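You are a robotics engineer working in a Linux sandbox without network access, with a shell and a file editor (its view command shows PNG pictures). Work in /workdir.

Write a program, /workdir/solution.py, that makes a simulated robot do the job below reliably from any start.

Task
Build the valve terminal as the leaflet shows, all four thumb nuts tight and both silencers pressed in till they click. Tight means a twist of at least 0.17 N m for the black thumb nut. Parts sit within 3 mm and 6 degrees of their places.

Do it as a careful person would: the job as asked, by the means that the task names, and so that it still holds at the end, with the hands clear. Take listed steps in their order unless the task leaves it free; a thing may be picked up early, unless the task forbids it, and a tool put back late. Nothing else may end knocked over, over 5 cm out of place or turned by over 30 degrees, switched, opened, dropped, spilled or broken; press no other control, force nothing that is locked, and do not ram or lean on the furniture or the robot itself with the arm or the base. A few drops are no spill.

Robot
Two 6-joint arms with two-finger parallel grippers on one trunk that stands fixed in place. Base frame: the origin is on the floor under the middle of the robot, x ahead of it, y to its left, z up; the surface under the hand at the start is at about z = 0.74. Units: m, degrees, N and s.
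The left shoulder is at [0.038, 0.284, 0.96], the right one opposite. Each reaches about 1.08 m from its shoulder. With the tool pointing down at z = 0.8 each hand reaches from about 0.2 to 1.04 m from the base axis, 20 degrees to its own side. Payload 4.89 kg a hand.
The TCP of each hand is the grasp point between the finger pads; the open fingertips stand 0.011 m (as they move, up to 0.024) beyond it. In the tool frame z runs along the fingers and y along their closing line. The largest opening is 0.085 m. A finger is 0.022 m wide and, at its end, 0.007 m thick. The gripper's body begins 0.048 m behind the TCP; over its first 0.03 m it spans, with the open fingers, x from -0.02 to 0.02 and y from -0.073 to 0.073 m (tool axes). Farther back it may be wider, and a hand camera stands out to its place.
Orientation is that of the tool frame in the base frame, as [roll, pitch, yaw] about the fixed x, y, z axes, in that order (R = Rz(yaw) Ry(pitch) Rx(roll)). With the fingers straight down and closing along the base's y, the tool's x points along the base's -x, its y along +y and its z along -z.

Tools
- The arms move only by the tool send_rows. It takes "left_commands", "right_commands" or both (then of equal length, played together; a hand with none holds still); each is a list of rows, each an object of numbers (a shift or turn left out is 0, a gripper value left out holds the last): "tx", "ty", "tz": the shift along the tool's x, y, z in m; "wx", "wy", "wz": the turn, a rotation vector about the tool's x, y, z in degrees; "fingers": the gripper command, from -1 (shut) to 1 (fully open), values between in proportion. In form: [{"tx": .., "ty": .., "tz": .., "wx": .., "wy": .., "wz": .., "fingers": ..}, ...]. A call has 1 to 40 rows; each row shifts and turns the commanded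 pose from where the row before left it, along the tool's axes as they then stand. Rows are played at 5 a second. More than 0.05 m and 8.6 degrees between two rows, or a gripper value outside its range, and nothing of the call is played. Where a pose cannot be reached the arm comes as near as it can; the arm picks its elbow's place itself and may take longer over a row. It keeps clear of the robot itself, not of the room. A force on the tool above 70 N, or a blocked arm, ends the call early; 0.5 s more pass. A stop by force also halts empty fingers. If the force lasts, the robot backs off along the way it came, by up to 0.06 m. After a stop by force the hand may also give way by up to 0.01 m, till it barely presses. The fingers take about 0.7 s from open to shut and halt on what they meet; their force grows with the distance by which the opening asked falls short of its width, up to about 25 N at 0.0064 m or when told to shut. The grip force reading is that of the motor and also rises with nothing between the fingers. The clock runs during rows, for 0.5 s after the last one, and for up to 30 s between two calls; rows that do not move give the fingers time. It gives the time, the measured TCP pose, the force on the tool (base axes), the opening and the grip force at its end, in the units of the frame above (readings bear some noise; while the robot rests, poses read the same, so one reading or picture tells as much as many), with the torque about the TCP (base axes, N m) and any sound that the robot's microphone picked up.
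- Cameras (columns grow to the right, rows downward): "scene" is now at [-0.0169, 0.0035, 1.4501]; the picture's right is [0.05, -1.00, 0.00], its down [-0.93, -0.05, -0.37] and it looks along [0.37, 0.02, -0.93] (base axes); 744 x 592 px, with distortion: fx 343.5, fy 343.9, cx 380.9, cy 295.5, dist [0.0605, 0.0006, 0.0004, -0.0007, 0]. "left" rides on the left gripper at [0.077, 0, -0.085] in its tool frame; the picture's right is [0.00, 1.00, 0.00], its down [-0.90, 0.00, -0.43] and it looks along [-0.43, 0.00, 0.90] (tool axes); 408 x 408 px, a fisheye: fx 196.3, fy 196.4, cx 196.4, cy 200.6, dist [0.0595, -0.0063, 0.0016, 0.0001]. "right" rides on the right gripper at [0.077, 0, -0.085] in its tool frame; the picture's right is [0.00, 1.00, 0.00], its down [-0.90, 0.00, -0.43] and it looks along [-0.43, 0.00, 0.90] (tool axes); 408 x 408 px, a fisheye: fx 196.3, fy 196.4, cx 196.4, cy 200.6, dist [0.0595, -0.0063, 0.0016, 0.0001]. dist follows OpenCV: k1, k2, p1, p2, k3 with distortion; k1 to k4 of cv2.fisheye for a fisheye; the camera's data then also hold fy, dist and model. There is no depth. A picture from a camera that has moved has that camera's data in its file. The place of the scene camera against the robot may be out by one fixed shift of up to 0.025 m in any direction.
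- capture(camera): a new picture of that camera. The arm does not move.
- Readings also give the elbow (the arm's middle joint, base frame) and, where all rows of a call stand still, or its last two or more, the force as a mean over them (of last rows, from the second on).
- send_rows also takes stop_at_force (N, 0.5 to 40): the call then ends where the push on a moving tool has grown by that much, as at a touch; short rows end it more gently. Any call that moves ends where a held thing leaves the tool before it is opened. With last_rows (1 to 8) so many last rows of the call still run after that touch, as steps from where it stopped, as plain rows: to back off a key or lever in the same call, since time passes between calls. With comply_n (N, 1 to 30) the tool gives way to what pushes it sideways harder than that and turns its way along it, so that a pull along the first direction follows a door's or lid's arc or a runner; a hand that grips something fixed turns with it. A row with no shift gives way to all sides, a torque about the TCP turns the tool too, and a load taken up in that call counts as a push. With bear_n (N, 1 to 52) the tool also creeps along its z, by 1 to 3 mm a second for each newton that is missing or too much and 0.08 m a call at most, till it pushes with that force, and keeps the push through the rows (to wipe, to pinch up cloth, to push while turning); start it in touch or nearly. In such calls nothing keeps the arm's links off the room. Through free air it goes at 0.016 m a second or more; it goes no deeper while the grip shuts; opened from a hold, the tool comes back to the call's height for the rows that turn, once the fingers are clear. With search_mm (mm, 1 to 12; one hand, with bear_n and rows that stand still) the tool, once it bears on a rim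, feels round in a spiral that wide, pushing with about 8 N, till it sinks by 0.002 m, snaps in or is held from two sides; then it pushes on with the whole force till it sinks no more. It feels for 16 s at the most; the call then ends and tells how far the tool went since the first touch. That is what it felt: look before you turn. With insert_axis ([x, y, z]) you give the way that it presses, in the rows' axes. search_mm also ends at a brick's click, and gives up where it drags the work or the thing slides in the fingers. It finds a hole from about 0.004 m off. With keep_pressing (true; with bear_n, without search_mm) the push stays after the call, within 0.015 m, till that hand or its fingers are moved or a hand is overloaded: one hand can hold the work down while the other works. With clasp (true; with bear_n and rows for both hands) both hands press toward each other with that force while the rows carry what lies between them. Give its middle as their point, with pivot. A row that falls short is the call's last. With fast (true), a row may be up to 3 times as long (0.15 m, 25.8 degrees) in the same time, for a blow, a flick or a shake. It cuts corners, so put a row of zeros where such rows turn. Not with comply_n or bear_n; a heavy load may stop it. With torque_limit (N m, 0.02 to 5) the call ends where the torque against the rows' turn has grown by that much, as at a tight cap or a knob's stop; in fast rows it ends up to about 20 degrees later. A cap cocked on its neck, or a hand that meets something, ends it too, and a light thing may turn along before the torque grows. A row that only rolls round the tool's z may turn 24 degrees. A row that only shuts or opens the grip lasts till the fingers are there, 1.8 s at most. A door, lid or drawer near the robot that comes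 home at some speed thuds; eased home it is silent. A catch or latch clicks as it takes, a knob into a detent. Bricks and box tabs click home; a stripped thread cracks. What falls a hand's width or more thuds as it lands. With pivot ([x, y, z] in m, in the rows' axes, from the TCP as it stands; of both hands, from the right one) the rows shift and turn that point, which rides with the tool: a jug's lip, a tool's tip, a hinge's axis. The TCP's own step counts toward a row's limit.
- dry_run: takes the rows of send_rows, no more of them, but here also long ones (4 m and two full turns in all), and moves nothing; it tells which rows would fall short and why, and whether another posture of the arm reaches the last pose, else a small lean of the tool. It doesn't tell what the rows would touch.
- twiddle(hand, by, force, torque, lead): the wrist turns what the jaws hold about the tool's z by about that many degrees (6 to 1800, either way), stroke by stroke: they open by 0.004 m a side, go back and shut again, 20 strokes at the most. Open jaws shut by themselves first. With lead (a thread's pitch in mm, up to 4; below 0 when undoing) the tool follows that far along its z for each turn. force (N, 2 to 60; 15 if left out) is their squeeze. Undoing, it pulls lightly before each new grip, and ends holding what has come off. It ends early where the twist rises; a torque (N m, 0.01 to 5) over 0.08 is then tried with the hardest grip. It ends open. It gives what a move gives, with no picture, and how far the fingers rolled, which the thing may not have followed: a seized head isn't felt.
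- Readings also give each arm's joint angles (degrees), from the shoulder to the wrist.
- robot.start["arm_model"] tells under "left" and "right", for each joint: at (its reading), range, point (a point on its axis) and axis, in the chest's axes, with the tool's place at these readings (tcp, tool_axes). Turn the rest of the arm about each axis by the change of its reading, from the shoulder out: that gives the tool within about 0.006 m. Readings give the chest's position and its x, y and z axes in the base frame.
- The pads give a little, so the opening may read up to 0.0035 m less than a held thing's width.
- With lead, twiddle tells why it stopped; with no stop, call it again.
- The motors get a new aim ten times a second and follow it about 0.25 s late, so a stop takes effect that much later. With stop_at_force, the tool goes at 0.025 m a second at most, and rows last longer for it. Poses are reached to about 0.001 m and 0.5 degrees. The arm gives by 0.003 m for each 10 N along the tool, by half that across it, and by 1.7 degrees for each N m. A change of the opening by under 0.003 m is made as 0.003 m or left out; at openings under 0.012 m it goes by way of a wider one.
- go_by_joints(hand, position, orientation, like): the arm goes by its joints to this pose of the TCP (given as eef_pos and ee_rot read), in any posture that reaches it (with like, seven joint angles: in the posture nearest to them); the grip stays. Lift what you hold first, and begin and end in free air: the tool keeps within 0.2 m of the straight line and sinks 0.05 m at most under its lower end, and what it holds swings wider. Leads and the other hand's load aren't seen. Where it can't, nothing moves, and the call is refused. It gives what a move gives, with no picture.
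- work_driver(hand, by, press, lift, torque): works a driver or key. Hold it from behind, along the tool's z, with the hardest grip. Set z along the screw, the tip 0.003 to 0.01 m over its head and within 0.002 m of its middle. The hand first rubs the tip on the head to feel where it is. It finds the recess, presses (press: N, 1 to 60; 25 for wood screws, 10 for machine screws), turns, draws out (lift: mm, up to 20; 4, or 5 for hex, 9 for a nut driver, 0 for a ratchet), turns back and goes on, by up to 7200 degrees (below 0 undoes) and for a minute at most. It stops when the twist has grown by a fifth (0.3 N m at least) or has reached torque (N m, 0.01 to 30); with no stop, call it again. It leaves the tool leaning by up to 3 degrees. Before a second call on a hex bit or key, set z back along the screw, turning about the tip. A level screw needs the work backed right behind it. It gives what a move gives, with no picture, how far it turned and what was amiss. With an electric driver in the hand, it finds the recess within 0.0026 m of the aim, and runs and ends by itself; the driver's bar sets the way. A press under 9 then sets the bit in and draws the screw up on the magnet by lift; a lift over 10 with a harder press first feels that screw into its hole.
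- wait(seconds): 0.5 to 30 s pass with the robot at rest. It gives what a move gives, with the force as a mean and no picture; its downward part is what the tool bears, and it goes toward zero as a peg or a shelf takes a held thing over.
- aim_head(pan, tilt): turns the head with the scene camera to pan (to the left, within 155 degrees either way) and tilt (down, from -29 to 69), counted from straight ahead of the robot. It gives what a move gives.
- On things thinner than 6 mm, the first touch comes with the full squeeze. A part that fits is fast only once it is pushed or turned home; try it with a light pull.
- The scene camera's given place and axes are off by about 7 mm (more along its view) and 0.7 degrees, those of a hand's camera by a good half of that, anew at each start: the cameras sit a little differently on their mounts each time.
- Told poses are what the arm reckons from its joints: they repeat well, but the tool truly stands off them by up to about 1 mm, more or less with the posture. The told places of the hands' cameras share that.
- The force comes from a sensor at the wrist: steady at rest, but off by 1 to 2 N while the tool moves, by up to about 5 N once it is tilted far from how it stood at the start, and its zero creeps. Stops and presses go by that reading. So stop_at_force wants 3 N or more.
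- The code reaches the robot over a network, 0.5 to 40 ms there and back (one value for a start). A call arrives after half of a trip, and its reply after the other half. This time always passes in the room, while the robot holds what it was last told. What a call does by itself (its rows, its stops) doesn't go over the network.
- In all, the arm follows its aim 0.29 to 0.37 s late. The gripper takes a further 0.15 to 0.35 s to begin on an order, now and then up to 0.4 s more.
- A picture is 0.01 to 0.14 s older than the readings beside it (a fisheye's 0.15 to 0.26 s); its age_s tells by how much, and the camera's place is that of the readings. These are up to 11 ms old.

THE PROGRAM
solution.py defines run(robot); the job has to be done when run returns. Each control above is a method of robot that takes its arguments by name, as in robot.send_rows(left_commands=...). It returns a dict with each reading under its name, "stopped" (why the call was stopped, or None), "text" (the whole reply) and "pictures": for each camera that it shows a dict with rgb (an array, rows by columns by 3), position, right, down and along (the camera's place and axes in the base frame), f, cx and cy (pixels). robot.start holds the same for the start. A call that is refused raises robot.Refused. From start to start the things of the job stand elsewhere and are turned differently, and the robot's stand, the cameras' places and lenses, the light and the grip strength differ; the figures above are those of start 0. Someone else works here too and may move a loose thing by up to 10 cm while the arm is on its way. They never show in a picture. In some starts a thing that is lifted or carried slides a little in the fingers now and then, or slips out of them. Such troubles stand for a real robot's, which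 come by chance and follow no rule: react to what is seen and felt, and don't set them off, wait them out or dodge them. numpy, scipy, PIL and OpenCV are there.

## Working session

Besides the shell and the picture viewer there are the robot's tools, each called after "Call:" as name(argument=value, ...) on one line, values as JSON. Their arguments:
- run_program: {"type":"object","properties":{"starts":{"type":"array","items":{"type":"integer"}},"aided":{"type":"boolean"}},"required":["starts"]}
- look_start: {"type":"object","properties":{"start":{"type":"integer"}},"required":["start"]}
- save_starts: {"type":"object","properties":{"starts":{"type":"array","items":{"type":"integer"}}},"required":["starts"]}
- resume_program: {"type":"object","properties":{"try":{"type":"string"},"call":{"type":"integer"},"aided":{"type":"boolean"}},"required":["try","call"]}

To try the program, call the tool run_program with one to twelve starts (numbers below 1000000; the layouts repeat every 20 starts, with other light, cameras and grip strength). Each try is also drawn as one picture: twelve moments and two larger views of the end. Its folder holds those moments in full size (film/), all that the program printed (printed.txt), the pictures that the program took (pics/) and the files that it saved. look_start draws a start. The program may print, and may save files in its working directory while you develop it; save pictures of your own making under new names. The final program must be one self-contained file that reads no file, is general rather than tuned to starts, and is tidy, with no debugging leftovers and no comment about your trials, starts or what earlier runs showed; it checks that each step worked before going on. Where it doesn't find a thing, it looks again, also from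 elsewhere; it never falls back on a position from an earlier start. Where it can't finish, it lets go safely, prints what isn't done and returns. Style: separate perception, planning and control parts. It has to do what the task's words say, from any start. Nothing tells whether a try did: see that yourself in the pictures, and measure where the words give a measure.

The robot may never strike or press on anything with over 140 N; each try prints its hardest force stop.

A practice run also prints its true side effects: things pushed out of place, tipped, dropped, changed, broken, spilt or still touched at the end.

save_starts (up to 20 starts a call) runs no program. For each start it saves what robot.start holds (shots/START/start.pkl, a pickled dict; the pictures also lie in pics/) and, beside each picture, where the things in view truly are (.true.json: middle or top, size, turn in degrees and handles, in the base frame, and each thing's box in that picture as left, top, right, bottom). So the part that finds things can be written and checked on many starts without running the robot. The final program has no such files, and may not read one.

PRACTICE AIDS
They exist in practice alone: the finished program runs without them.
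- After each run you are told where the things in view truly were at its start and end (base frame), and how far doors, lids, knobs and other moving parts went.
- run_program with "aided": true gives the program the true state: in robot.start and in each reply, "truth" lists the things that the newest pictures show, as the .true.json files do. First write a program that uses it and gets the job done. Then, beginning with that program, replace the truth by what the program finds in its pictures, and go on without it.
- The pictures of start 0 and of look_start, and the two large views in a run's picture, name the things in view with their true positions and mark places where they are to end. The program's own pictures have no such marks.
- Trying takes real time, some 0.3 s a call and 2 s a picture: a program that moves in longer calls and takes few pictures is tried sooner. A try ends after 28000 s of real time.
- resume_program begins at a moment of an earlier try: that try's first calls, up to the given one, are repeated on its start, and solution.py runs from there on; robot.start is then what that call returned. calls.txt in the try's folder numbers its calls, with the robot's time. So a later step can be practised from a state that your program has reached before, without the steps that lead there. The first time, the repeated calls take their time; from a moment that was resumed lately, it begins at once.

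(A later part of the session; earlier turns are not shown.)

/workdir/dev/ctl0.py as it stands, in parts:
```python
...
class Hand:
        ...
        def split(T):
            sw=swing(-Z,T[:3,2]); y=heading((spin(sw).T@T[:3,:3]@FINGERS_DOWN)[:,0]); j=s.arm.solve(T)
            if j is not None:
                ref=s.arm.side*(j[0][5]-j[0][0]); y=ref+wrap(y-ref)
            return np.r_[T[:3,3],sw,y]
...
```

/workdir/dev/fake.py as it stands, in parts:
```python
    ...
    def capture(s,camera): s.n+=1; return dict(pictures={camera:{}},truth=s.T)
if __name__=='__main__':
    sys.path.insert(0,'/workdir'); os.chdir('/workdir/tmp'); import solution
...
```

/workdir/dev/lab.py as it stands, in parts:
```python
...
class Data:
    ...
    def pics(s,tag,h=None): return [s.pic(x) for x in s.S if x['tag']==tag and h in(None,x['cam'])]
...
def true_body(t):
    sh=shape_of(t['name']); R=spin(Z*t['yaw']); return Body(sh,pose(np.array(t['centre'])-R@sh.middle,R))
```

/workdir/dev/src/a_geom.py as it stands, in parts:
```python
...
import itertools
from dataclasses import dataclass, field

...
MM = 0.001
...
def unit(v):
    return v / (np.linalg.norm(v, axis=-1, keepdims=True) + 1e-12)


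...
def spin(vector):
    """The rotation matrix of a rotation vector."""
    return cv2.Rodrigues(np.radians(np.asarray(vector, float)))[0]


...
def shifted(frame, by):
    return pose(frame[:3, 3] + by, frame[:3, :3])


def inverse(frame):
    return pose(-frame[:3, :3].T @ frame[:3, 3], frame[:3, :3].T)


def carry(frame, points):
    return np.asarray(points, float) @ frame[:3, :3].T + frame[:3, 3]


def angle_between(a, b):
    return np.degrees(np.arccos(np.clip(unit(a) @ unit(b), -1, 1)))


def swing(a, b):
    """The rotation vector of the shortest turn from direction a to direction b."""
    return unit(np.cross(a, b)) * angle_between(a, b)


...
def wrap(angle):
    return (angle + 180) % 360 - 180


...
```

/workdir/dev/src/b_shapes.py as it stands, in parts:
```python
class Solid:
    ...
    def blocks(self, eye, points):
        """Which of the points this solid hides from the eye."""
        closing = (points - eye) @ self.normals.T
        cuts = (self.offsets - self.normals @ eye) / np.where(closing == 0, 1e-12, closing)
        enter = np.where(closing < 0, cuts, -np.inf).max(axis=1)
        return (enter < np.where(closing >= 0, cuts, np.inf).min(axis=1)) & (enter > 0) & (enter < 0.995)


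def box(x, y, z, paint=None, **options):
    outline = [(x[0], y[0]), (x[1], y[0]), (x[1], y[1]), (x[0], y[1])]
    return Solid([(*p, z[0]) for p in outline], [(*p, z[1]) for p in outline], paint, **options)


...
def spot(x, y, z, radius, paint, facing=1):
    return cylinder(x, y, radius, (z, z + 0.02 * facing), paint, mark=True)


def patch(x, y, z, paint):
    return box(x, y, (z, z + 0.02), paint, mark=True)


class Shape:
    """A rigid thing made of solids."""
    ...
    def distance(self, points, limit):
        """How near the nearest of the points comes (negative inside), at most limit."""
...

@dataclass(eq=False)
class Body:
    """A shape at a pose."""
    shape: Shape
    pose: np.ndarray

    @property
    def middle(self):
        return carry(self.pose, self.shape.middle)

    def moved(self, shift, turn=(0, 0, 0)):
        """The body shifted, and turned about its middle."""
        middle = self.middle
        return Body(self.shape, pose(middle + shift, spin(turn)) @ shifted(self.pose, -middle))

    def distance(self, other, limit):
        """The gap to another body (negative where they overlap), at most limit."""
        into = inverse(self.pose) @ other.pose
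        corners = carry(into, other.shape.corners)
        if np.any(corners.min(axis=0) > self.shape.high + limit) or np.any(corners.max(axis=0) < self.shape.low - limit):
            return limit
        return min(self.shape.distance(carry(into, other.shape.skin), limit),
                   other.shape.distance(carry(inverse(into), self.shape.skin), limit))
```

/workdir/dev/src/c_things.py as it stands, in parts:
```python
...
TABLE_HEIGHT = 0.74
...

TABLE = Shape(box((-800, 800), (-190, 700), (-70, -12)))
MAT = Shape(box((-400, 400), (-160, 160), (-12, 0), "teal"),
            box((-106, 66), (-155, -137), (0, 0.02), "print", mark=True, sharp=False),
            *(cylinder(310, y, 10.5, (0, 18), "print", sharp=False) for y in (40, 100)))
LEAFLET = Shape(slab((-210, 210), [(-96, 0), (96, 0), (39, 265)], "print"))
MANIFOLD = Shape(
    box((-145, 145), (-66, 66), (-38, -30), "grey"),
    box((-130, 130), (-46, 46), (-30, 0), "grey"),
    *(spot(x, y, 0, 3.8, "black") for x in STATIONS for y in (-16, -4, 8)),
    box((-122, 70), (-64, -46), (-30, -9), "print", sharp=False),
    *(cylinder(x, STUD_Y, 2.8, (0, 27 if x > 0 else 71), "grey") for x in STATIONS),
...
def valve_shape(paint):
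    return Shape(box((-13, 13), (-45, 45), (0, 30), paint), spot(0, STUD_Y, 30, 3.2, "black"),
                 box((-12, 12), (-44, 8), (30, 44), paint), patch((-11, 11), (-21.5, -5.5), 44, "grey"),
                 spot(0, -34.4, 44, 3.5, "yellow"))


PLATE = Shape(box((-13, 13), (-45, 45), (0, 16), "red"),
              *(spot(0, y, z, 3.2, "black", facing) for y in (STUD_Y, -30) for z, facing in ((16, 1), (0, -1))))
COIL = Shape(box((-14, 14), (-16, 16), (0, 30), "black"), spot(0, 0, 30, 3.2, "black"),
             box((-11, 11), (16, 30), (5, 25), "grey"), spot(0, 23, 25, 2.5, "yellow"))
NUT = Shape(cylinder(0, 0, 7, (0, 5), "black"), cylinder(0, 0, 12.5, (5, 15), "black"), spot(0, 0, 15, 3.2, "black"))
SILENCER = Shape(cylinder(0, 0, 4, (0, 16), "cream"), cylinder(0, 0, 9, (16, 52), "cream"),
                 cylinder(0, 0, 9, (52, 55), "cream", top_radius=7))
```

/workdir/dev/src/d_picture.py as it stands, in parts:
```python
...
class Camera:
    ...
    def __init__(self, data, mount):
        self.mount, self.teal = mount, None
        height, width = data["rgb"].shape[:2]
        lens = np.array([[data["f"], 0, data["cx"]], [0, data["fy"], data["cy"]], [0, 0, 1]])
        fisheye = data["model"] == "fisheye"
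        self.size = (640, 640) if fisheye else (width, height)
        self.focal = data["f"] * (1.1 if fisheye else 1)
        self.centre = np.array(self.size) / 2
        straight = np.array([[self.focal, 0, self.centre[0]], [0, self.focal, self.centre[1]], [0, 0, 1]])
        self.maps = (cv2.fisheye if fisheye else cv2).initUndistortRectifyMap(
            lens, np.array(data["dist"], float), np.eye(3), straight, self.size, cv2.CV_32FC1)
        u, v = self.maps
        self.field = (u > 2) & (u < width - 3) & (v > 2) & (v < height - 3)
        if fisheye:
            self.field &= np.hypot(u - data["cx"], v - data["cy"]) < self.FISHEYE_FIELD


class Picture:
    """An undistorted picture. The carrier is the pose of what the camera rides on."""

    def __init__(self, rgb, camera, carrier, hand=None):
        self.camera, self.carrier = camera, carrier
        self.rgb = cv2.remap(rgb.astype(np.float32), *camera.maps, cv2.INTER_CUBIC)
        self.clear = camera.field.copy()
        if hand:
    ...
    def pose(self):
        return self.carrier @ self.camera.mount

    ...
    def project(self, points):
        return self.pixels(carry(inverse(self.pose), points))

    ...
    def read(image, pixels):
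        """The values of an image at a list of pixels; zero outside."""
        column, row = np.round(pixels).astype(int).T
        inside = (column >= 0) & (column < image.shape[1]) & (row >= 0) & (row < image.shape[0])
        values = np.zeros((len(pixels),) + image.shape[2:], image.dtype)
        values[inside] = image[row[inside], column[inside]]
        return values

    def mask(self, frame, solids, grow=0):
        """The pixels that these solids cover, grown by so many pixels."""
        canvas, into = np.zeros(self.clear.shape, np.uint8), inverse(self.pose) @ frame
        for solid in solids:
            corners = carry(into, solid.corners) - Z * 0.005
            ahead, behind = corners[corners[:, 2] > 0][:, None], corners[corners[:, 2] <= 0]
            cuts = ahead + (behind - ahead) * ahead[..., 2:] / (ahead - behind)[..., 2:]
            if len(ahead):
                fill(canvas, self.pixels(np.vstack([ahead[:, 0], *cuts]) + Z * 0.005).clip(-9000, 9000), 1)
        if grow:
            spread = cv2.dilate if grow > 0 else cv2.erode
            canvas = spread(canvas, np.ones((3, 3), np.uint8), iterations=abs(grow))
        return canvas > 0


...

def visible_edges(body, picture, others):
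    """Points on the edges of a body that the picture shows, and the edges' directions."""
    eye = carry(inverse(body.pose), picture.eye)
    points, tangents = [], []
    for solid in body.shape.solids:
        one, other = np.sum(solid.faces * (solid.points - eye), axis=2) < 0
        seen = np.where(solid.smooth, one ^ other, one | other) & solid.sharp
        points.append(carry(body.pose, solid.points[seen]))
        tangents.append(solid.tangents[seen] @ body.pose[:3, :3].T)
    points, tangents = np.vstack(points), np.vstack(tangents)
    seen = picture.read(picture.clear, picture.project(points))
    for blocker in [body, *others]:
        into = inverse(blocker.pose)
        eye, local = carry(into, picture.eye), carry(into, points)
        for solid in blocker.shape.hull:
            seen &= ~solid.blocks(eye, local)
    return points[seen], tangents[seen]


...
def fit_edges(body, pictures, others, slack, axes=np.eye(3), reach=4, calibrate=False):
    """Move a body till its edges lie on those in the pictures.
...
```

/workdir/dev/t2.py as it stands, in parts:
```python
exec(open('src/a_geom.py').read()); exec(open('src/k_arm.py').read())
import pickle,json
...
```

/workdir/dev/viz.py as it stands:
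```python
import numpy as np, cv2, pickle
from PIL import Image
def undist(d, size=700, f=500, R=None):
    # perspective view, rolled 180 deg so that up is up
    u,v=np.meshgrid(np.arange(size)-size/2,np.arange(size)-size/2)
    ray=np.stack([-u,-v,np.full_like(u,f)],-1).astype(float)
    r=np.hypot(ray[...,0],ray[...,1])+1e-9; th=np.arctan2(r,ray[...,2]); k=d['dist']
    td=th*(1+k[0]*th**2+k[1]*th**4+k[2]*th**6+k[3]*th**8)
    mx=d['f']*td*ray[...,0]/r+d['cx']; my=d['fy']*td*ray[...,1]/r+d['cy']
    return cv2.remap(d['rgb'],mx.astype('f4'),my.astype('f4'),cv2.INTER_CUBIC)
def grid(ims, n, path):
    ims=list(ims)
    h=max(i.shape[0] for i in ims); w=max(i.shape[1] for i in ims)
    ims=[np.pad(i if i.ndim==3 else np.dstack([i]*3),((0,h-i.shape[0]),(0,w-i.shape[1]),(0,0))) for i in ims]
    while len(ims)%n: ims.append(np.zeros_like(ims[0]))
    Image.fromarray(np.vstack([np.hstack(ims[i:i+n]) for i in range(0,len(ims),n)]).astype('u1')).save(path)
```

View /workdir/tmp/col.png

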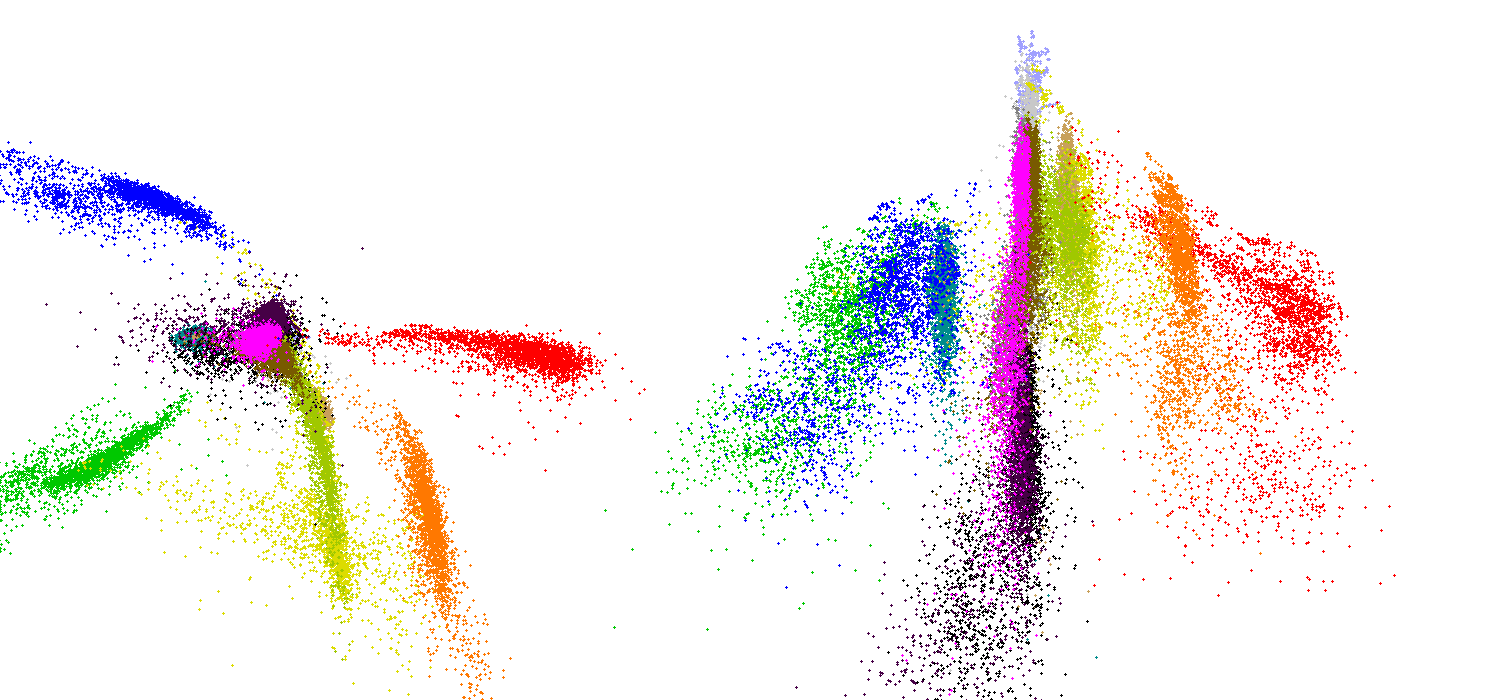

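```bash
cd /workdir/dev; python - <<'EOF'
s=open('src/c_things.py').read()
s=s.replace('"cream"','"grey"')
s=s.replace('TABLE = Shape(box((-800, 800), (-190, 700), (-70, -12)))','TABLE = Shape(box((-800, 800), (-190, 700), (-70, -12)))\nWORK_AREA = box((-570, 570), (-180, 480), (-13, -12))')
s=s.replace('''for z, facing in ((16, 1), (0, -1))))
''','''for z, facing in ((16, 1), (0, -1))),
              patch((-10, 10), (-14.5, -9.5), 16, "lettering"))
''')
s=s.replace('''COIL = Shape(box((-14, 14), (-16, 16), (0, 30), "black"), spot(0, 0, 30, 3.2, "black"),
''','''COIL = Shape(box((-14, 14), (-16, 16), (0, 30), "black"),
             spot(0, 0, 30, 3.2, "black"), spot(0, 0, 0, 3.2, "black", facing=-1),
''')
s+='''

@dataclass(eq=False)
class Kind:
    """A kind of part. In its own frame z is up when it is mounted.

    Its twins are half turns about the middle that leave its outline the same."""
    name: str
    shape: Shape
    count: int
    round: bool = False
    twins: tuple = ()

    @property
    def paint(self):
        return self.shape.solids[0].paint

    @property
    def rests(self):
        """The directions that may point up when it lies on a flat surface."""
        return (Z, X, -Z) if self.round else (Z, X, -X, Y, -Y, -Z)


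KINDS = {kind.name: kind for kind in (
    *(Kind(f"{paint} valve", valve_shape(paint), 1) for paint in ("blue", "green", "orange")),
    Kind("red plate", PLATE, 1, twins=(X, Y, Z)),
    Kind("coil", COIL, 3, twins=(Y,)),
    Kind("thumb nut", NUT, 4, round=True),
    Kind("silencer", SILENCER, 2, round=True))}


@dataclass(eq=False)
class Part(Body):
    kind: Kind = None
    quality: float = 0.0
'''
open('src/c_things.py','w').write(s)

s=open('src/b_shapes.py').read()
s=s.replace('''        return Body(self.shape, pose(middle + shift, spin(turn)) @ shifted(self.pose, -middle))''','''        return replace(self, pose=pose(middle + shift, spin(turn)) @ shifted(self.pose, -middle))''')
open('src/b_shapes.py','w').write(s)
s=open('src/a_geom.py').read()
s=s.replace('from dataclasses import dataclass, field','from dataclasses import dataclass, replace')
s=s.replace('''    return unit(np.cross(a, b)) * angle_between(a, b)
''','''    axis = np.cross(a, b)
    return unit(axis if np.linalg.norm(axis) > 1e-9 else np.cross(a, (0, 1, 0.01))) * angle_between(a, b)
''')
open('src/a_geom.py','w').write(s)

s=open('src/d_picture.py').read()
s=s.replace('''        self.mount, self.teal = mount, None
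''','''        self.mount, self.teal = mount, self.mat_colour(data["rgb"])
''')
s=s.replace('''< self.FISHEYE_FIELD

''','''< self.FISHEYE_FIELD

    @staticmethod
    def mat_colour(rgb):
        colours = cv2.blur(rgb, (5, 5)).reshape(-1, 3).astype(np.float32)
        red, green, blue = colours.T
        teal = (green > 35) & (red < 0.8 * green) & (red > 0.5 * green) & (abs(blue - 0.96 * green) < 0.16 * green)
        return np.median(colours[teal], axis=0) if teal.sum() > 300 else np.float32((64, 94, 90))

''')
a=s.index('    def mask(self'); b=s.index('def visible_edges')
s=s[:a]+'''    def outlines(self, frame, solids):
        """For each solid the pixels whose convex hull it covers."""
        into = inverse(self.pose) @ frame
        for solid in solids:
            corners = carry(into, solid.corners)
            depth = corners[:, 2:] - 0.01
            if depth.min() < 0:
                ahead = depth[:, 0] > 0
                share = depth[ahead, None] / (depth[ahead, None] - depth[~ahead])
                cuts = corners[ahead, None] * (1 - share) + corners[~ahead] * share
                corners = np.vstack([corners[ahead], *cuts])
            yield self.pixels(corners)

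    def mask(self, frame, solids, grow=0):
        """The pixels that these solids cover, grown by so many pixels."""
        canvas = np.zeros(self.clear.shape, np.uint8)
        for outline in self.outlines(frame, solids):
            fill(canvas, outline, 1)
        spread = cv2.dilate if grow > 0 else cv2.erode
        return spread(canvas, np.ones((3, 3), np.uint8), iterations=abs(grow)) > 0

    @functools.cached_property
    def paints(self):
        """For each paint, how much each pixel looks like it, from -100 to 100.

        Bare mat and wood speak fully against a paint; other things less, as they may stand in front."""
        colour = cv2.GaussianBlur(self.rgb, (0, 0), 0.8).clip(0) / self.camera.teal * np.float32((0.63, 0.9, 0.9))
        red, green, blue = cv2.split(np.log(colour + 0.05))
        warm, cold, light = red - green, blue - green, np.log(colour.mean(axis=2) + 0.05)
        tint, hue = np.hypot(warm, cold), 0.55 * warm + cold
        margins = {
            "teal": [(0.17 - np.hypot(warm + 0.35, cold)) / 0.07, (light + 1) / 0.2],
            "wood": [(0.14 - np.hypot(warm - 0.15, cold + 0.3)) / 0.06, (light + 0.8) / 0.2],
            "blue": [(cold - 0.26) / 0.12],
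            "green": [(-cold - 0.24) / 0.1, (-warm - 0.2) / 0.1],
            "orange": [(warm - 0.36) / 0.1, -hue / 0.08],
            "red": [(warm - 0.4) / 0.15, hue / 0.08],
            "yellow": [(-cold - 0.15) / 0.1, (warm + 0.15) / 0.1, (0.4 - warm) / 0.1],
            "black": [(-light - 1.5 * tint - 0.42) / 0.2],
            "grey": [(0.21 - tint) / 0.07, (light + 0.62) / 0.2]}
        paints = {paint: np.min(rules, axis=0).clip(-1, 1) for paint, rules in margins.items()}
        floor = -0.3 - 0.7 * np.maximum(paints["teal"], paints.pop("wood")).clip(0)
        paints = {paint: (100 * np.maximum(likeness, floor) * self.clear).astype(np.int8)
                  for paint, likeness in paints.items()}
        return {**paints, "print": paints["grey"], "lettering": paints["red"]}


def fill(canvas, pixels, value):
    if len(pixels):
        cv2.fillConvexPoly(canvas, cv2.convexHull((pixels * 4 + 0.5).astype(np.int32)), value, shift=2)


'''+s[b:]
open('src/d_picture.py','w').write(s)
EOF
cat > src/e_survey.py <<'EOF'

def climb(rate, steps, halvings):
    """The change, in multiples of the steps and of their halves, that a rating likes best."""
    change = np.zeros(len(steps))
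    best = rate(change)
    for level in range(halvings + 1):
        for _ in range(12):
            before = best
            for step in np.diag(steps)[np.nonzero(steps)] / 2 ** level:
                for trial in (change + step, change - step):
                    value = rate(trial)
                    if value > best:
                        best, change = value, trial
                        break
            if best == before:
                break
    return change


class Survey:
    """The paint in some pictures that no known thing accounts for."""

    def __init__(self, pictures):
        self.paints = {picture: dict(picture.paints) for picture in pictures}

    def cancel(self, picture, mask, paints):
        maps = self.paints[picture]
        for paint in paints:
            maps[paint] = np.where(mask & (maps[paint] > 0), 0, maps[paint])

    def confine(self, mat):
        """Disregard the floor, the wall and the neighbours' benches."""
        for picture in self.paints:
            self.cancel(picture, ~picture.mask(mat.pose, [WORK_AREA]), ("black", "grey", "print"))

    def explain(self, body, grow=2):
        for picture, maps in self.paints.items():
            for paint in {solid.paint for solid in body.shape.solids}:
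                mask = picture.mask(body.pose, [s for s in body.shape.solids if s.paint == paint], grow)
                self.cancel(picture, mask, list(maps) if paint == "print" else [paint])

    def views(self, point, count):
        """The nearest pictures that have the point in view."""
        seeing = [picture for picture in self.paints if picture.read(picture.clear, picture.project([point]))[0]]
        return sorted(seeing, key=lambda picture: np.linalg.norm(picture.eye - point))[:count]

    def match(self, body, picture):
        """How many pixels speak for the body standing there, less those that speak against it."""
        eye = carry(inverse(body.pose), picture.eye)
        solids = sorted(body.shape.hull, key=lambda solid: -np.sum((solid.middle - eye) ** 2))
        solids += [solid for solid in body.shape.solids if solid.mark and solid.lid @ (eye - solid.middle) > 0]
        outlines = list(picture.outlines(body.pose, solids))
        pixels = np.vstack(outlines)
        if not len(pixels):
            return 0.0
        low, high = (np.clip(corner, 0, picture.camera.size).astype(int)
                     for corner in (pixels.min(axis=0), pixels.max(axis=0) + 2))
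        if np.any(high <= low):
            return 0.0
        canvas = np.zeros((high - low)[::-1], np.uint8)
        numbers = {solid.paint: number for number, solid in enumerate(solids, 1)}
        for solid, outline in zip(solids, outlines):
            fill(canvas, outline - low, numbers[solid.paint])
        window = np.s_[low[1]:high[1], low[0]:high[0]]
        return sum(cv2.sumElems(self.paints[picture][paint][window] * (canvas == number))[0]
                   for paint, number in numbers.items()) / 100

    def rate(self, body, pictures=None):
        return sum(self.match(body, picture) for picture in pictures or self.paints)

    def adjust(self, body, steps, halvings, pictures=None, axes=np.eye(3)):
        """The body moved, in steps along and about the axes, to where it matches best."""
        moved = lambda change: body.moved(axes @ change[:3], axes @ change[3:])
        return moved(climb(lambda change: self.rate(moved(change), pictures), steps, halvings))

    def place(self, guesses, steps, halvings=3, tries=3):
        """The best match near one of the guesses."""
        guesses = sorted(guesses, key=self.rate, reverse=True)[:tries]
        return max((self.adjust(guess, steps, halvings) for guess in guesses), key=self.rate)

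    def quality(self, body, pictures):
        """From 1 for a clean match down to 0, also where the same paint goes on all round."""
        area, around = 1, []
        for picture in pictures:
            inner, near, far = (picture.mask(body.pose, body.shape.hull, grow) & picture.clear for grow in (0, 3, 7))
            area += inner.sum()
            around += list(self.paints[picture][body.shape.solids[0].paint][far & ~near] > 0)
        return self.rate(body, pictures) / area - np.mean(around or [0])


class Terrain:
    """The height of what a loose part may rest on, in cells over the work area."""

    CELL = 0.004

    def __init__(self, mat, bodies):
        self.frame, self.low = mat.pose, WORK_AREA.corners.min(axis=0)[:2]
        self.supports = [Body(TABLE, mat.pose), mat, *bodies]
        u, v = np.meshgrid(*(np.arange(a, b, self.CELL) for a, b in zip(self.low, WORK_AREA.corners.max(axis=0))))
        self.heights = np.full(u.shape, TABLE_HEIGHT, np.float32)
        broad = [carry(body.pose, solid.corners) for body in self.supports for solid in body.shape.hull
                 if np.ptp(solid.corners, axis=0)[:2].min() > 0.022]
        for corners in sorted(broad, key=lambda corners: corners[:, 2].max()):
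            fill(self.heights, self.cells(corners), corners[:, 2].max())
        self.points = carry(mat.pose, np.stack([u, v, 0 * u], axis=-1))
        self.points[..., 2] = self.heights

    def cells(self, points):
        return (carry(inverse(self.frame), points)[..., :2] - self.low) / self.CELL

    def rest(self, kind, up, yaw, point):
        """A part lying at that point with its direction up pointing upward."""
        rotation = spin(Z * yaw) @ spin(swing(up, Z))
        frame = pose(point - rotation @ kind.shape.middle, rotation)
        ground = Picture.read(self.heights, self.cells([point]))[0]
        return Part(kind.shape, shifted(frame, Z * (ground - carry(frame, kind.shape.corners)[:, 2].min())), kind)

    def gap(self, body):
        """How far a body is from just touching its support."""
        return abs(min(body.distance(support, 0.02) for support in self.supports))


FLAT = np.array([0.006, 0.006, 0.004, 0, 0, 12])
FREE = np.array([0.003, 0.003, 0.003, 8, 8, 8])


def fit_part(survey, terrain, kind, point, pictures):
    """The likeliest way for a part of this kind to lie at about that point."""
    rate = lambda part: survey.rate(part, pictures)
    guesses = []
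    for up in kind.rests:
        yaws = [0] if kind.round and up[2] else range(0, 360, 20)
        guesses += sorted((terrain.rest(kind, up, yaw, point) for yaw in yaws), key=rate)[-2:]
    flat = sorted((survey.adjust(guess, FLAT, 0, pictures) for guess in sorted(guesses, key=rate)[-7:]), key=rate)
    flat = [survey.adjust(part, FLAT / 2, 2, pictures) for part in flat[-4:]]
    tilted = [survey.adjust(part, FREE, 2, pictures) for part in flat]

    def merit(part):
        doubt = 0.04 * (part in tilted) + 0.015 * (1 - part.pose[2, 2]) + 0.015 * max(0, terrain.gap(part) / MM - 1.5)
        return rate(part) * (1 - doubt)
    return max(flat + tilted, key=merit)


MARK_COLOURS = {"black": (-0.5, -0.5, -0.5), "yellow": (1.5, 0, -1.5), "lettering": (-1, 1, 0)}


def mark_evidence(part, pictures):
    """Above zero where the holes, the lamp and the lettering show at their places; below where they fail to."""
    total = 0.0
    for picture, mark in itertools.product(pictures, part.shape.solids):
        middle = carry(part.pose, mark.middle)
        sight = picture.eye - middle
        facing = part.pose[:3, :3] @ mark.lid @ unit(sight)
        if not mark.mark or mark.paint not in MARK_COLOURS or facing < 0.3:
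            continue
        if any(solid.blocks(carry(inverse(part.pose), picture.eye), mark.middle[None])[0] for solid in part.shape.hull):
            continue
        radius = np.ptp(mark.corners, axis=0)[:2].min() / 2
        rim = mark.corners - mark.middle
        inner, outer = (picture.project(carry(part.pose, mark.middle + offsets))
                        for offsets in (rim / 3, rim + unit(rim) * radius * 0.8))
        if picture.read(picture.clear, outer).all():
            inside, outside = (np.log(np.median(picture.read(picture.rgb, p), axis=0).clip(0) + 6) for p in (inner, outer))
            total += np.clip((inside - outside) @ MARK_COLOURS[mark.paint] - 0.15, -0.15, 0.3) * facing / (sight @ sight)
    return total


def sharpen(part, pictures, others):
    """Fit a part's edges, and tell it from its twins."""
    level = abs(part.pose[2, :3]).max() > 0.9999 or (part.kind.round and abs(part.pose[2, 2]) < 0.01)
    tilt = 0.05 if level else 4
    fit_edges(part, pictures, others, [0.002, 0.002, 0.001, tilt, tilt, 4], reach=3)
    twins = [part] + [part.moved(0, part.pose[:3, :3] @ axis * 180) for axis in part.kind.twins]
    return max(twins, key=lambda twin: mark_evidence(twin, pictures) + twin.pose[2, 2])


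def find_parts(survey, terrain, others, near=None):
    """The loose parts that the survey's pictures show, if wished only those near a point."""
    found = []
    for paint in dict.fromkeys(kind.paint for kind in KINDS.values()):
        probes = terrain.points + Z * (0.024 if paint == "grey" else 0.01)
        pixels = {picture: picture.project(probes.reshape(-1, 3)) for picture in survey.paints}
        seen = sum(picture.read(picture.clear, where).astype(int) for picture, where in pixels.items())
        untried = (seen >= min(2, len(pixels))).reshape(terrain.heights.shape)
        if near is not None:
            untried &= np.linalg.norm((probes - near)[..., :2], axis=-1) < 0.16
        for _ in range(14):
            votes = sum(picture.read(survey.paints[picture][paint], where) / 100 for picture, where in pixels.items())
            votes = (votes / np.maximum(seen, 1)).reshape(untried.shape).clip(-0.2)
            peaks = (ndimage.gaussian_filter(votes, 1.2) + 0.3 * ndimage.gaussian_filter(votes, 4)) * untried
            cell = np.unravel_index(peaks.argmax(), peaks.shape)
            if peaks[cell] < 0.22:
                break
            untried &= np.linalg.norm(probes - probes[cell], axis=-1) > 0.018
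            pictures = survey.views(probes[cell], 4)
            part = max((fit_part(survey, terrain, kind, probes[cell], pictures)
                        for kind in KINDS.values() if kind.paint == paint), key=lambda p: survey.rate(p, pictures))
            part.quality = survey.quality(part, pictures)
            if part.quality > 0.3:
                found.append(sharpen(part, pictures, others + found))
                survey.explain(found[-1])
    return found

EOF
cat > u5.py <<'EOF'
exec(open('lab.py').read())
def kind_of(name): return [k for k in KINDS.values() if k.name.split()[-1] in name and ('valve' not in name or k.name==name)][0]
def report(found,T,only=None):
    left=list(found); out=[]
    for t in T:
        if only is not None and np.linalg.norm(np.array(t['centre'])-only)>0.005: continue
        k=kind_of(t['name']); c=[f for f in left if f.kind is k and np.linalg.norm(f.middle-t['centre'])<0.03]
        if not c: out.append(f"MISS {t['name']} {t['centre']} tilt {t['tilt']}"); continue
        f=c[0]; left.remove(f); e=(f.middle-t['centre'])*1e3; tilt=angle_between(f.pose[:3,2],Z)
        ye=wrap(Rotation.from_matrix(f.pose[:3,:3]).as_euler('xyz',degrees=True)[2]-t['yaw']) if not k.round and t['tilt']<60 else 0
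        bad=np.linalg.norm(e)>3 or abs(tilt-t['tilt'])>5 or abs(ye)>4
        ST.append((k.name,*e,tilt-t['tilt'],ye,f.quality))
        if bad or f.quality<0.5 or VERB: out.append(f"{'BAD' if bad else 'ok '} {t['name'][-12:]} e {np.round(e,1)} tilt {tilt:.0f}/{t['tilt']} yaw {ye:.1f} q {f.quality:.2f}")
    for f in left:
        if only is None or not any(np.linalg.norm(f.middle-t['centre'])<0.03 and kind_of(t['name']) is f.kind for t in T): out.append(f'EXTRA {f.kind.name} {f.middle} q {f.quality:.2f}')
    return out
ST=[]; VERB=False
def setup(d,P):
    mat=Body(MAT,d.B); man=Body(MANIFOLD,d.Mfit); s=Survey(P); s.confine(mat); s.explain(mat,3); s.explain(man,3)
    if d.L is not None: s.explain(Body(LEAFLET,d.L),4)
    return s,Terrain(mat,[man]),[man]
if __name__=='__main__' and sys.argv[0]=='u5.py':
  for n in map(int,sys.argv[1:]):
    d=Data(n); P=d.pics('sweep'); t=time.time()
    found=find_parts(*setup(d,P))
    print(n,len(found),round(time.time()-t),*report(found,d.parts),sep='\n   ')
    pickle.dump([(f.kind.name,f.pose) for f in found],open(f'../tmp/found{n}.pkl','wb'))
EOF
(python u5.py 3 6 > ../tmp/o1.txt 2>&1 &  python u5.py 4 9 > ../tmp/o2.txt 2>&1; wait); cat ../tmp/o1.txt ../tmp/o2.txt
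```

```text
3
   15
   10
   BAD olenoid coil e [ 7.8 -0.4 -7.2] tilt 87/0 yaw -179.6 q 0.50
   BAD olenoid coil e [-0.2 12.6 -4. ] tilt 110/0 yaw 2.7 q 0.46
   BAD olenoid coil e [14.1  4.4 -0.4] tilt 180/0 yaw -0.7 q 0.41
   BAD anking plate e [0.2 0.3 0.2] tilt 180/0 yaw 179.8 q 0.80
   BAD ck thumb nut e [-0.9 -1.7  3.6] tilt 159/0 yaw 0.0 q 0.48
   BAD ck thumb nut e [0.2 1.1 4.6] tilt 180/0 yaw 0.0 q 0.45
   EXTRA silencer [0.422 0.113 0.756] q 0.40
   EXTRA silencer [0.576 0.351 0.758] q 0.42
6
   13
   10
   BAD olenoid coil e [-8.4 -6.  -6.6] tilt 90/23 yaw 32.1 q 0.59
   BAD anking plate e [0.4 0.1 1.2] tilt 180/0 yaw 179.3 q 0.83
   BAD ck thumb nut e [-0.1 -2.6  2.8] tilt 80/0 yaw 0.0 q 0.52
   BAD ck thumb nut e [-0.3  0.3  4.7] tilt 180/0 yaw 0.0 q 0.51
   ok  ck thumb nut e [ 0.4  0.5 -0.7] tilt 0/0 yaw 0.0 q 0.48
   BAD ck thumb nut e [-1.1 -0.9 -0.9] tilt 90/55 yaw 0.0 q 0.66
4
   12
   8
   BAD olenoid coil e [ 0.4  1.4 -0.4] tilt 180/90 yaw 0.0 q 0.64
   BAD olenoid coil e [ 2.1  6.4 -7.4] tilt 94/90 yaw 0.0 q 0.54
   ok  olenoid coil e [-0.1  1.   0.5] tilt 0/0 yaw -0.1 q 0.48
   BAD anking plate e [-1.1  1.   1.2] tilt 180/0 yaw 179.3 q 0.80
   BAD ck thumb nut e [-0.9 -0.7 -2. ] tilt 7/0 yaw 0.0 q 0.50
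   MISS black thumb nut [0.394, 0.031, 0.759] tilt 0
   BAD ck thumb nut e [-1.5  0.6  1.6] tilt 90/0 yaw 0.0 q 0.54
9
   14
   10
   BAD olenoid coil e [12.2 -6.1  1.2] tilt 180/0 yaw 0.5 q 0.39
   BAD olenoid coil e [-1.   0.5  0.8] tilt 90/0 yaw -61.7 q 0.36
   BAD anking plate e [-0.9  0.3  1.2] tilt 168/12 yaw 179.7 q 0.83
   BAD ck thumb nut e [ 2.9 -2.3  3.3] tilt 90/0 yaw 0.0 q 0.63
   BAD ck thumb nut e [-0.6 -1.4  3.7] tilt 145/27 yaw 0.0 q 0.81
   BAD ck thumb nut e [-1.8 -3.1  3.6] tilt 90/0 yaw 0.0 q 0.61
   EXTRA silencer [0.486 0.278 0.76 ] q 0.58
```

```bash
cd /workdir/dev; cat > u6.py <<'EOF'
exec(open('u5.py').read())
ims=[]
for n,i in ((3,'look 1'),(3,'look 8'),(9,'look 1'),(9,'look 11'),(4,'look 9'),(6,'look 6'),(6,'look 12'),(3,'look 12')):
    d=Data(n); p=d.pics(i)[0]; t=d.parts[int(i[5:])]; c=np.round(p.project(np.array(t['centre']))).astype(int); w=np.s_[c[1]-45:c[1]+45,c[0]-45:c[0]+45]
    a=(255*(p.rgb[w].clip(0,255)/255)**0.7).astype('u1'); P=p.paints
    b=np.dstack([P['black'][w].clip(0)*2.5,P['grey'][w].clip(0)*2.5,(P['black'][w]<-60)*120+(P['black'][w]<0)*60]).astype('u1')
    ims+=[cv2.resize(x[::-1,::-1],None,fx=4,fy=4,interpolation=cv2.INTER_CUBIC) for x in(a,b)]; print(p.camera.teal,Data(n).cams[ 'left'].teal)
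grid(ims,4,'../tmp/a.png')
EOF
python u6.py
```

```text
[59.635 81.824 71.99 ] [59.635 81.824 71.99 ]
[68.89  93.156 83.137] [59.635 81.824 71.99 ]
[55.143 79.884 72.534] [55.143 79.884 72.534]
[54.485 78.681 70.312] [55.143 79.884 72.534]
[62.256 95.397 91.811] [62.256 95.397 91.811]
[58.592 85.001 81.491] [58.592 85.001 81.491]
[69.024 98.827 94.536] [58.592 85.001 81.491]
[68.89  93.156 83.137] [59.635 81.824 71.99 ]
```

View /workdir/tmp/a.png

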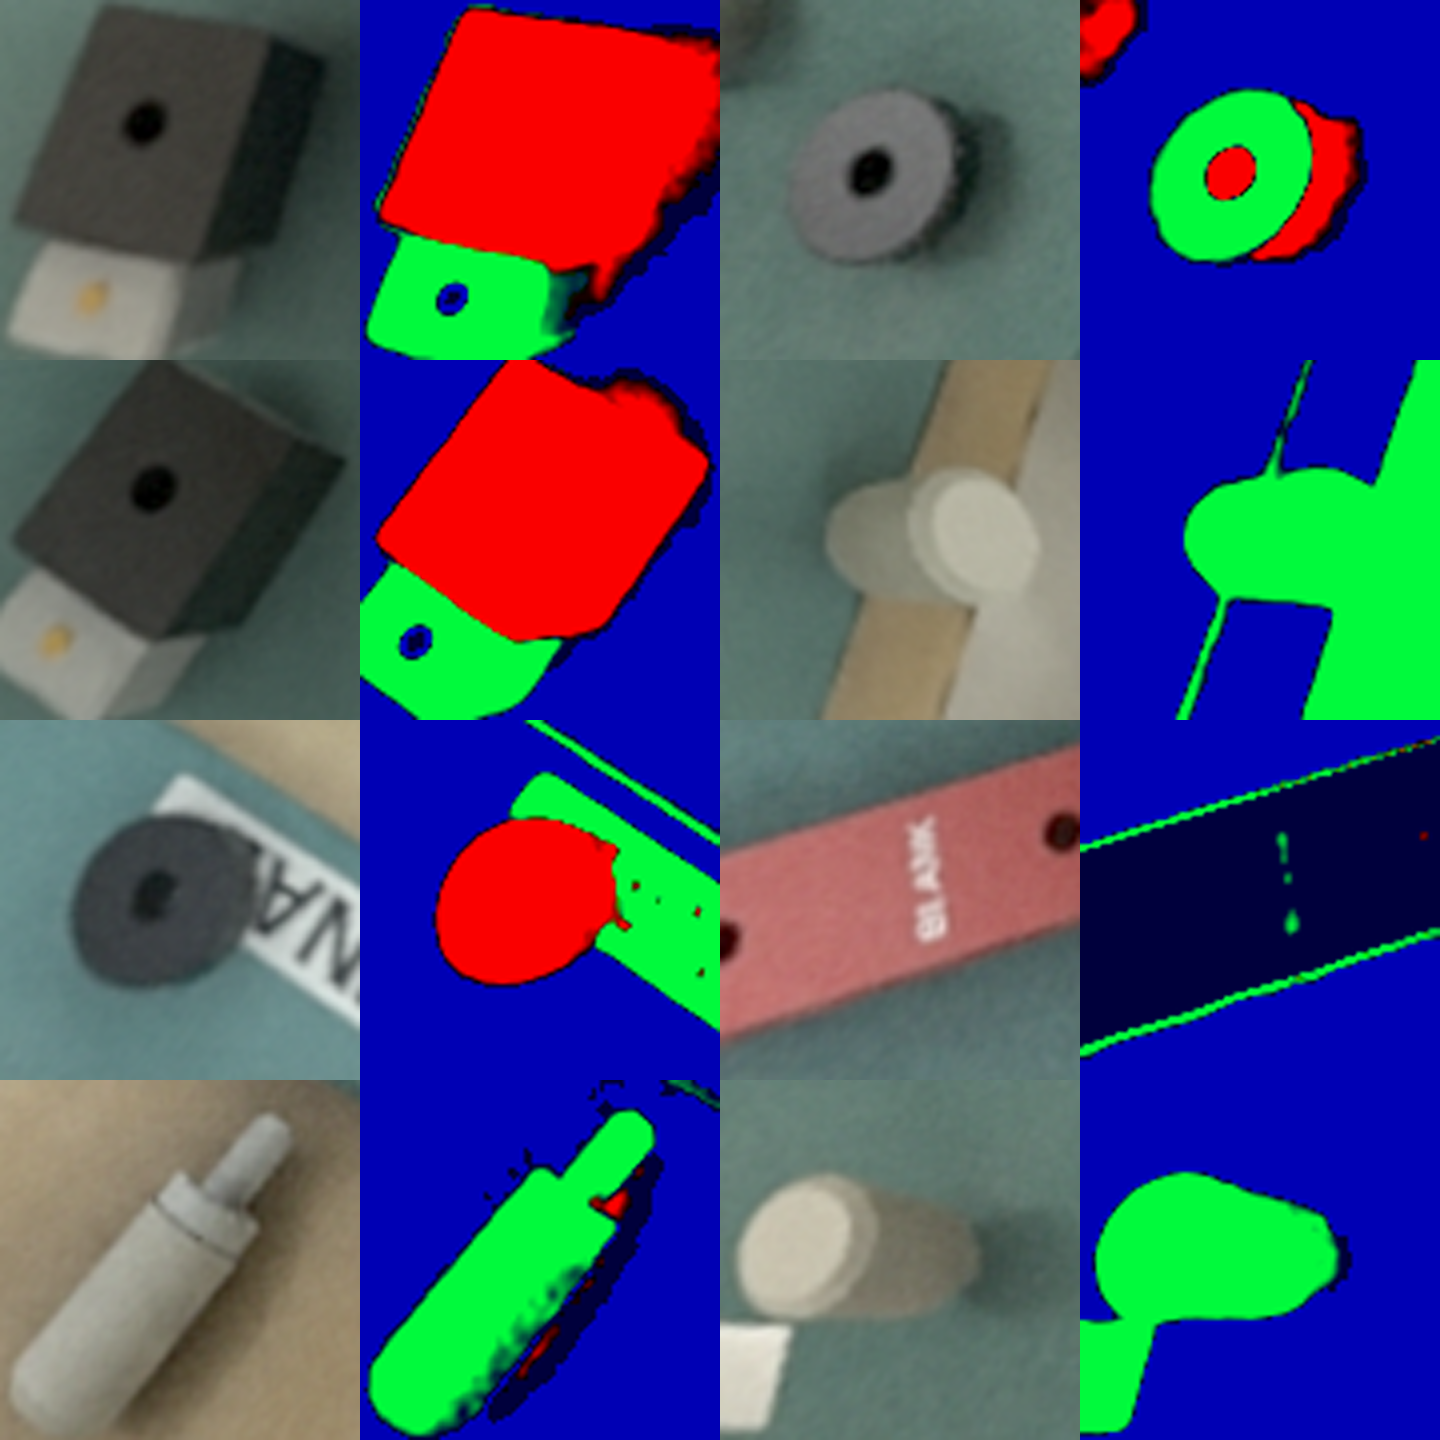

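```bash
cd /workdir/dev; python - <<'EOF'
s=open('src/d_picture.py').read()
s=s.replace('''            "black": [(-light - 1.5 * tint - 0.42) / 0.2],
''','''            "black": [np.maximum((0.19 - tint) / 0.07, (-light - 1.1 - np.maximum(tint, 2.5 * tint - 0.6)) / 0.2),
                      (0.1 - light) / 0.5],
''')
open('src/d_picture.py','w').write(s)
s=open('src/e_survey.py').read()
s=s.replace('''                self.cancel(picture, mask, list(maps) if paint == "print" else [paint])''','''                self.cancel(picture, mask & ((picture.paints[paint] > 0) | (paint == "print")), list(maps))''')
a=s.index('def find_parts')
s=s[:a]+'''def find_parts(survey, terrain, others, near=None):
    """The loose parts that the survey's pictures show, if wished only those near a point."""
    found = []
    probes = terrain.points[None] + np.array([0.009, 0.024])[:, None, None, None] * Z
    pixels = {picture: picture.project(probes.reshape(-1, 3)) for picture in survey.paints}
    seen = sum(picture.read(picture.clear, where).astype(int) for picture, where in pixels.items())
    for paints in (["blue"], ["green"], ["orange"], ["red"], ["black", "grey"]):
        untried = (seen >= min(2, len(pixels))).reshape(probes.shape[:3])
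        if near is not None:
            untried &= np.linalg.norm((probes - near)[..., :2], axis=-1) < 0.16
        for _ in range(20):
            votes = sum(np.max([picture.read(survey.paints[picture][paint], where) for paint in paints], axis=0) / 100
                        for picture, where in pixels.items())
            votes = (votes / np.maximum(seen, 1)).reshape(untried.shape).clip(-0.2)
            peaks = sum(share * ndimage.gaussian_filter(votes, (0, blur, blur)) for share, blur in ((1, 1.2), (0.5, 4)))
            cell = np.unravel_index((peaks * untried).argmax(), peaks.shape)
            if not untried[cell] or peaks[cell] < 0.25:
                break
            untried &= np.linalg.norm((probes - probes[cell])[..., :2], axis=-1) > 0.018
            pictures = survey.views(probes[cell], 4)
            part = max((fit_part(survey, terrain, kind, probes[cell], pictures)
                        for kind in KINDS.values() if kind.paint in paints), key=lambda p: survey.rate(p, pictures))
            part.quality = survey.quality(part, pictures)
            if part.quality > 0.3:
                found.append(sharpen(part, pictures, others + found))
                survey.explain(found[-1])
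    return found

'''
open('src/e_survey.py','w').write(s)
EOF
cat > u7.py <<'EOF'
exec(open('u5.py').read())
ims=[]
for n in (3,6,4):
  for i,zz in ((6,16),(1,25),(2,44)):
    d=Data(n); P=d.pics(f'look {i}'); t=d.parts[i]
    if t['tilt']: continue
    b=true_body(t); fit_edges(b,P,[],[.002,.002,.001,.05,.05,3],reach=3); p=P[0]
    u,v=np.meshgrid(np.arange(-250,250)/5,np.arange(-90,90)/5); q=p.project(carry(b.pose,np.stack([v,u,0*u+zz],-1)*MM)).astype('f4')
    im=cv2.remap(p.rgb,q,None,cv2.INTER_CUBIC).clip(0,255); im[:8,::50]=255; im[:16,250]=255; ims.append(im)
grid(ims,3,'../tmp/a.png')
EOF
python u7.py; (python u5.py 3 6 > ../tmp/o1.txt 2>&1 &  python u5.py 4 9 > ../tmp/o2.txt 2>&1; wait); cat ../tmp/o1.txt ../tmp/o2.txt
```

```text
3
   12
   13
   BAD green valve e [ 0.5  0.1 -1.3] tilt 180/0 yaw -1.1 q 0.55
   BAD olenoid coil e [ 0.7 -0.   0.6] tilt 90/0 yaw -48.5 q 0.71
   BAD anking plate e [0.2 0.3 0.2] tilt 180/0 yaw 179.8 q 0.80
   MISS black thumb nut [0.451, -0.33, 0.752] tilt 55
   BAD ck thumb nut e [-3.7  1.4  0.7] tilt 54/0 yaw 0.0 q 0.57
   BAD ck thumb nut e [ 1.4  1.1 -0.1] tilt 26/0 yaw 0.0 q 0.54
   BAD ck thumb nut e [0.3 0.2 0.5] tilt 90/0 yaw 0.0 q 0.61
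6
   13
   26
   BAD olenoid coil e [-0.4  0.2  0.5] tilt 90/0 yaw 51.6 q 0.61
   BAD olenoid coil e [ 0.3  3.1 -5.9] tilt 0/23 yaw 2.2 q 0.55
   BAD anking plate e [0.4 0.1 1.2] tilt 180/0 yaw 179.3 q 0.83
   BAD ck thumb nut e [-2.8  2.4  0.5] tilt 60/0 yaw 0.0 q 0.54
   BAD ck thumb nut e [ 0.8 -2.5  1.9] tilt 90/0 yaw 0.0 q 0.61
   BAD ck thumb nut e [ 2.9 -1.1  0.6] tilt 112/55 yaw 0.0 q 0.49
4
   12
   11
   ok  olenoid coil e [-0.1 -0.8  0.1] tilt 90/90 yaw 0.0 q 0.50
   BAD anking plate e [-1.1  1.   1.2] tilt 180/0 yaw 179.3 q 0.80
   BAD ck thumb nut e [2.7 0.3 2.2] tilt 141/32 yaw 0.0 q 0.52
   BAD ck thumb nut e [-1.5  2.   1.3] tilt 29/0 yaw 0.0 q 0.40
   MISS black thumb nut [0.394, 0.031, 0.759] tilt 0
   BAD ck thumb nut e [-1.2 -1.1  1.5] tilt 90/0 yaw 0.0 q 0.50
9
   13
   16
   ok  olenoid coil e [-0.7 -0.2  1.3] tilt 0/0 yaw -0.0 q 0.32
   ok  olenoid coil e [ 0.1  0.3 -0.4] tilt 90/90 yaw 0.0 q 0.45
   BAD anking plate e [-0.9  0.3  1.2] tilt 168/12 yaw 179.7 q 0.83
   BAD ck thumb nut e [-4.  -0.4  3.7] tilt 90/0 yaw 0.0 q 0.60
   BAD ck thumb nut e [ 2.2 -1.2  3.9] tilt 90/0 yaw 0.0 q 0.70
   BAD ck thumb nut e [-2.1  1.3  2.8] tilt 48/27 yaw 0.0 q 0.61
   BAD ck thumb nut e [-1.5  2.4  2.6] tilt 40/0 yaw 0.0 q 0.63
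```

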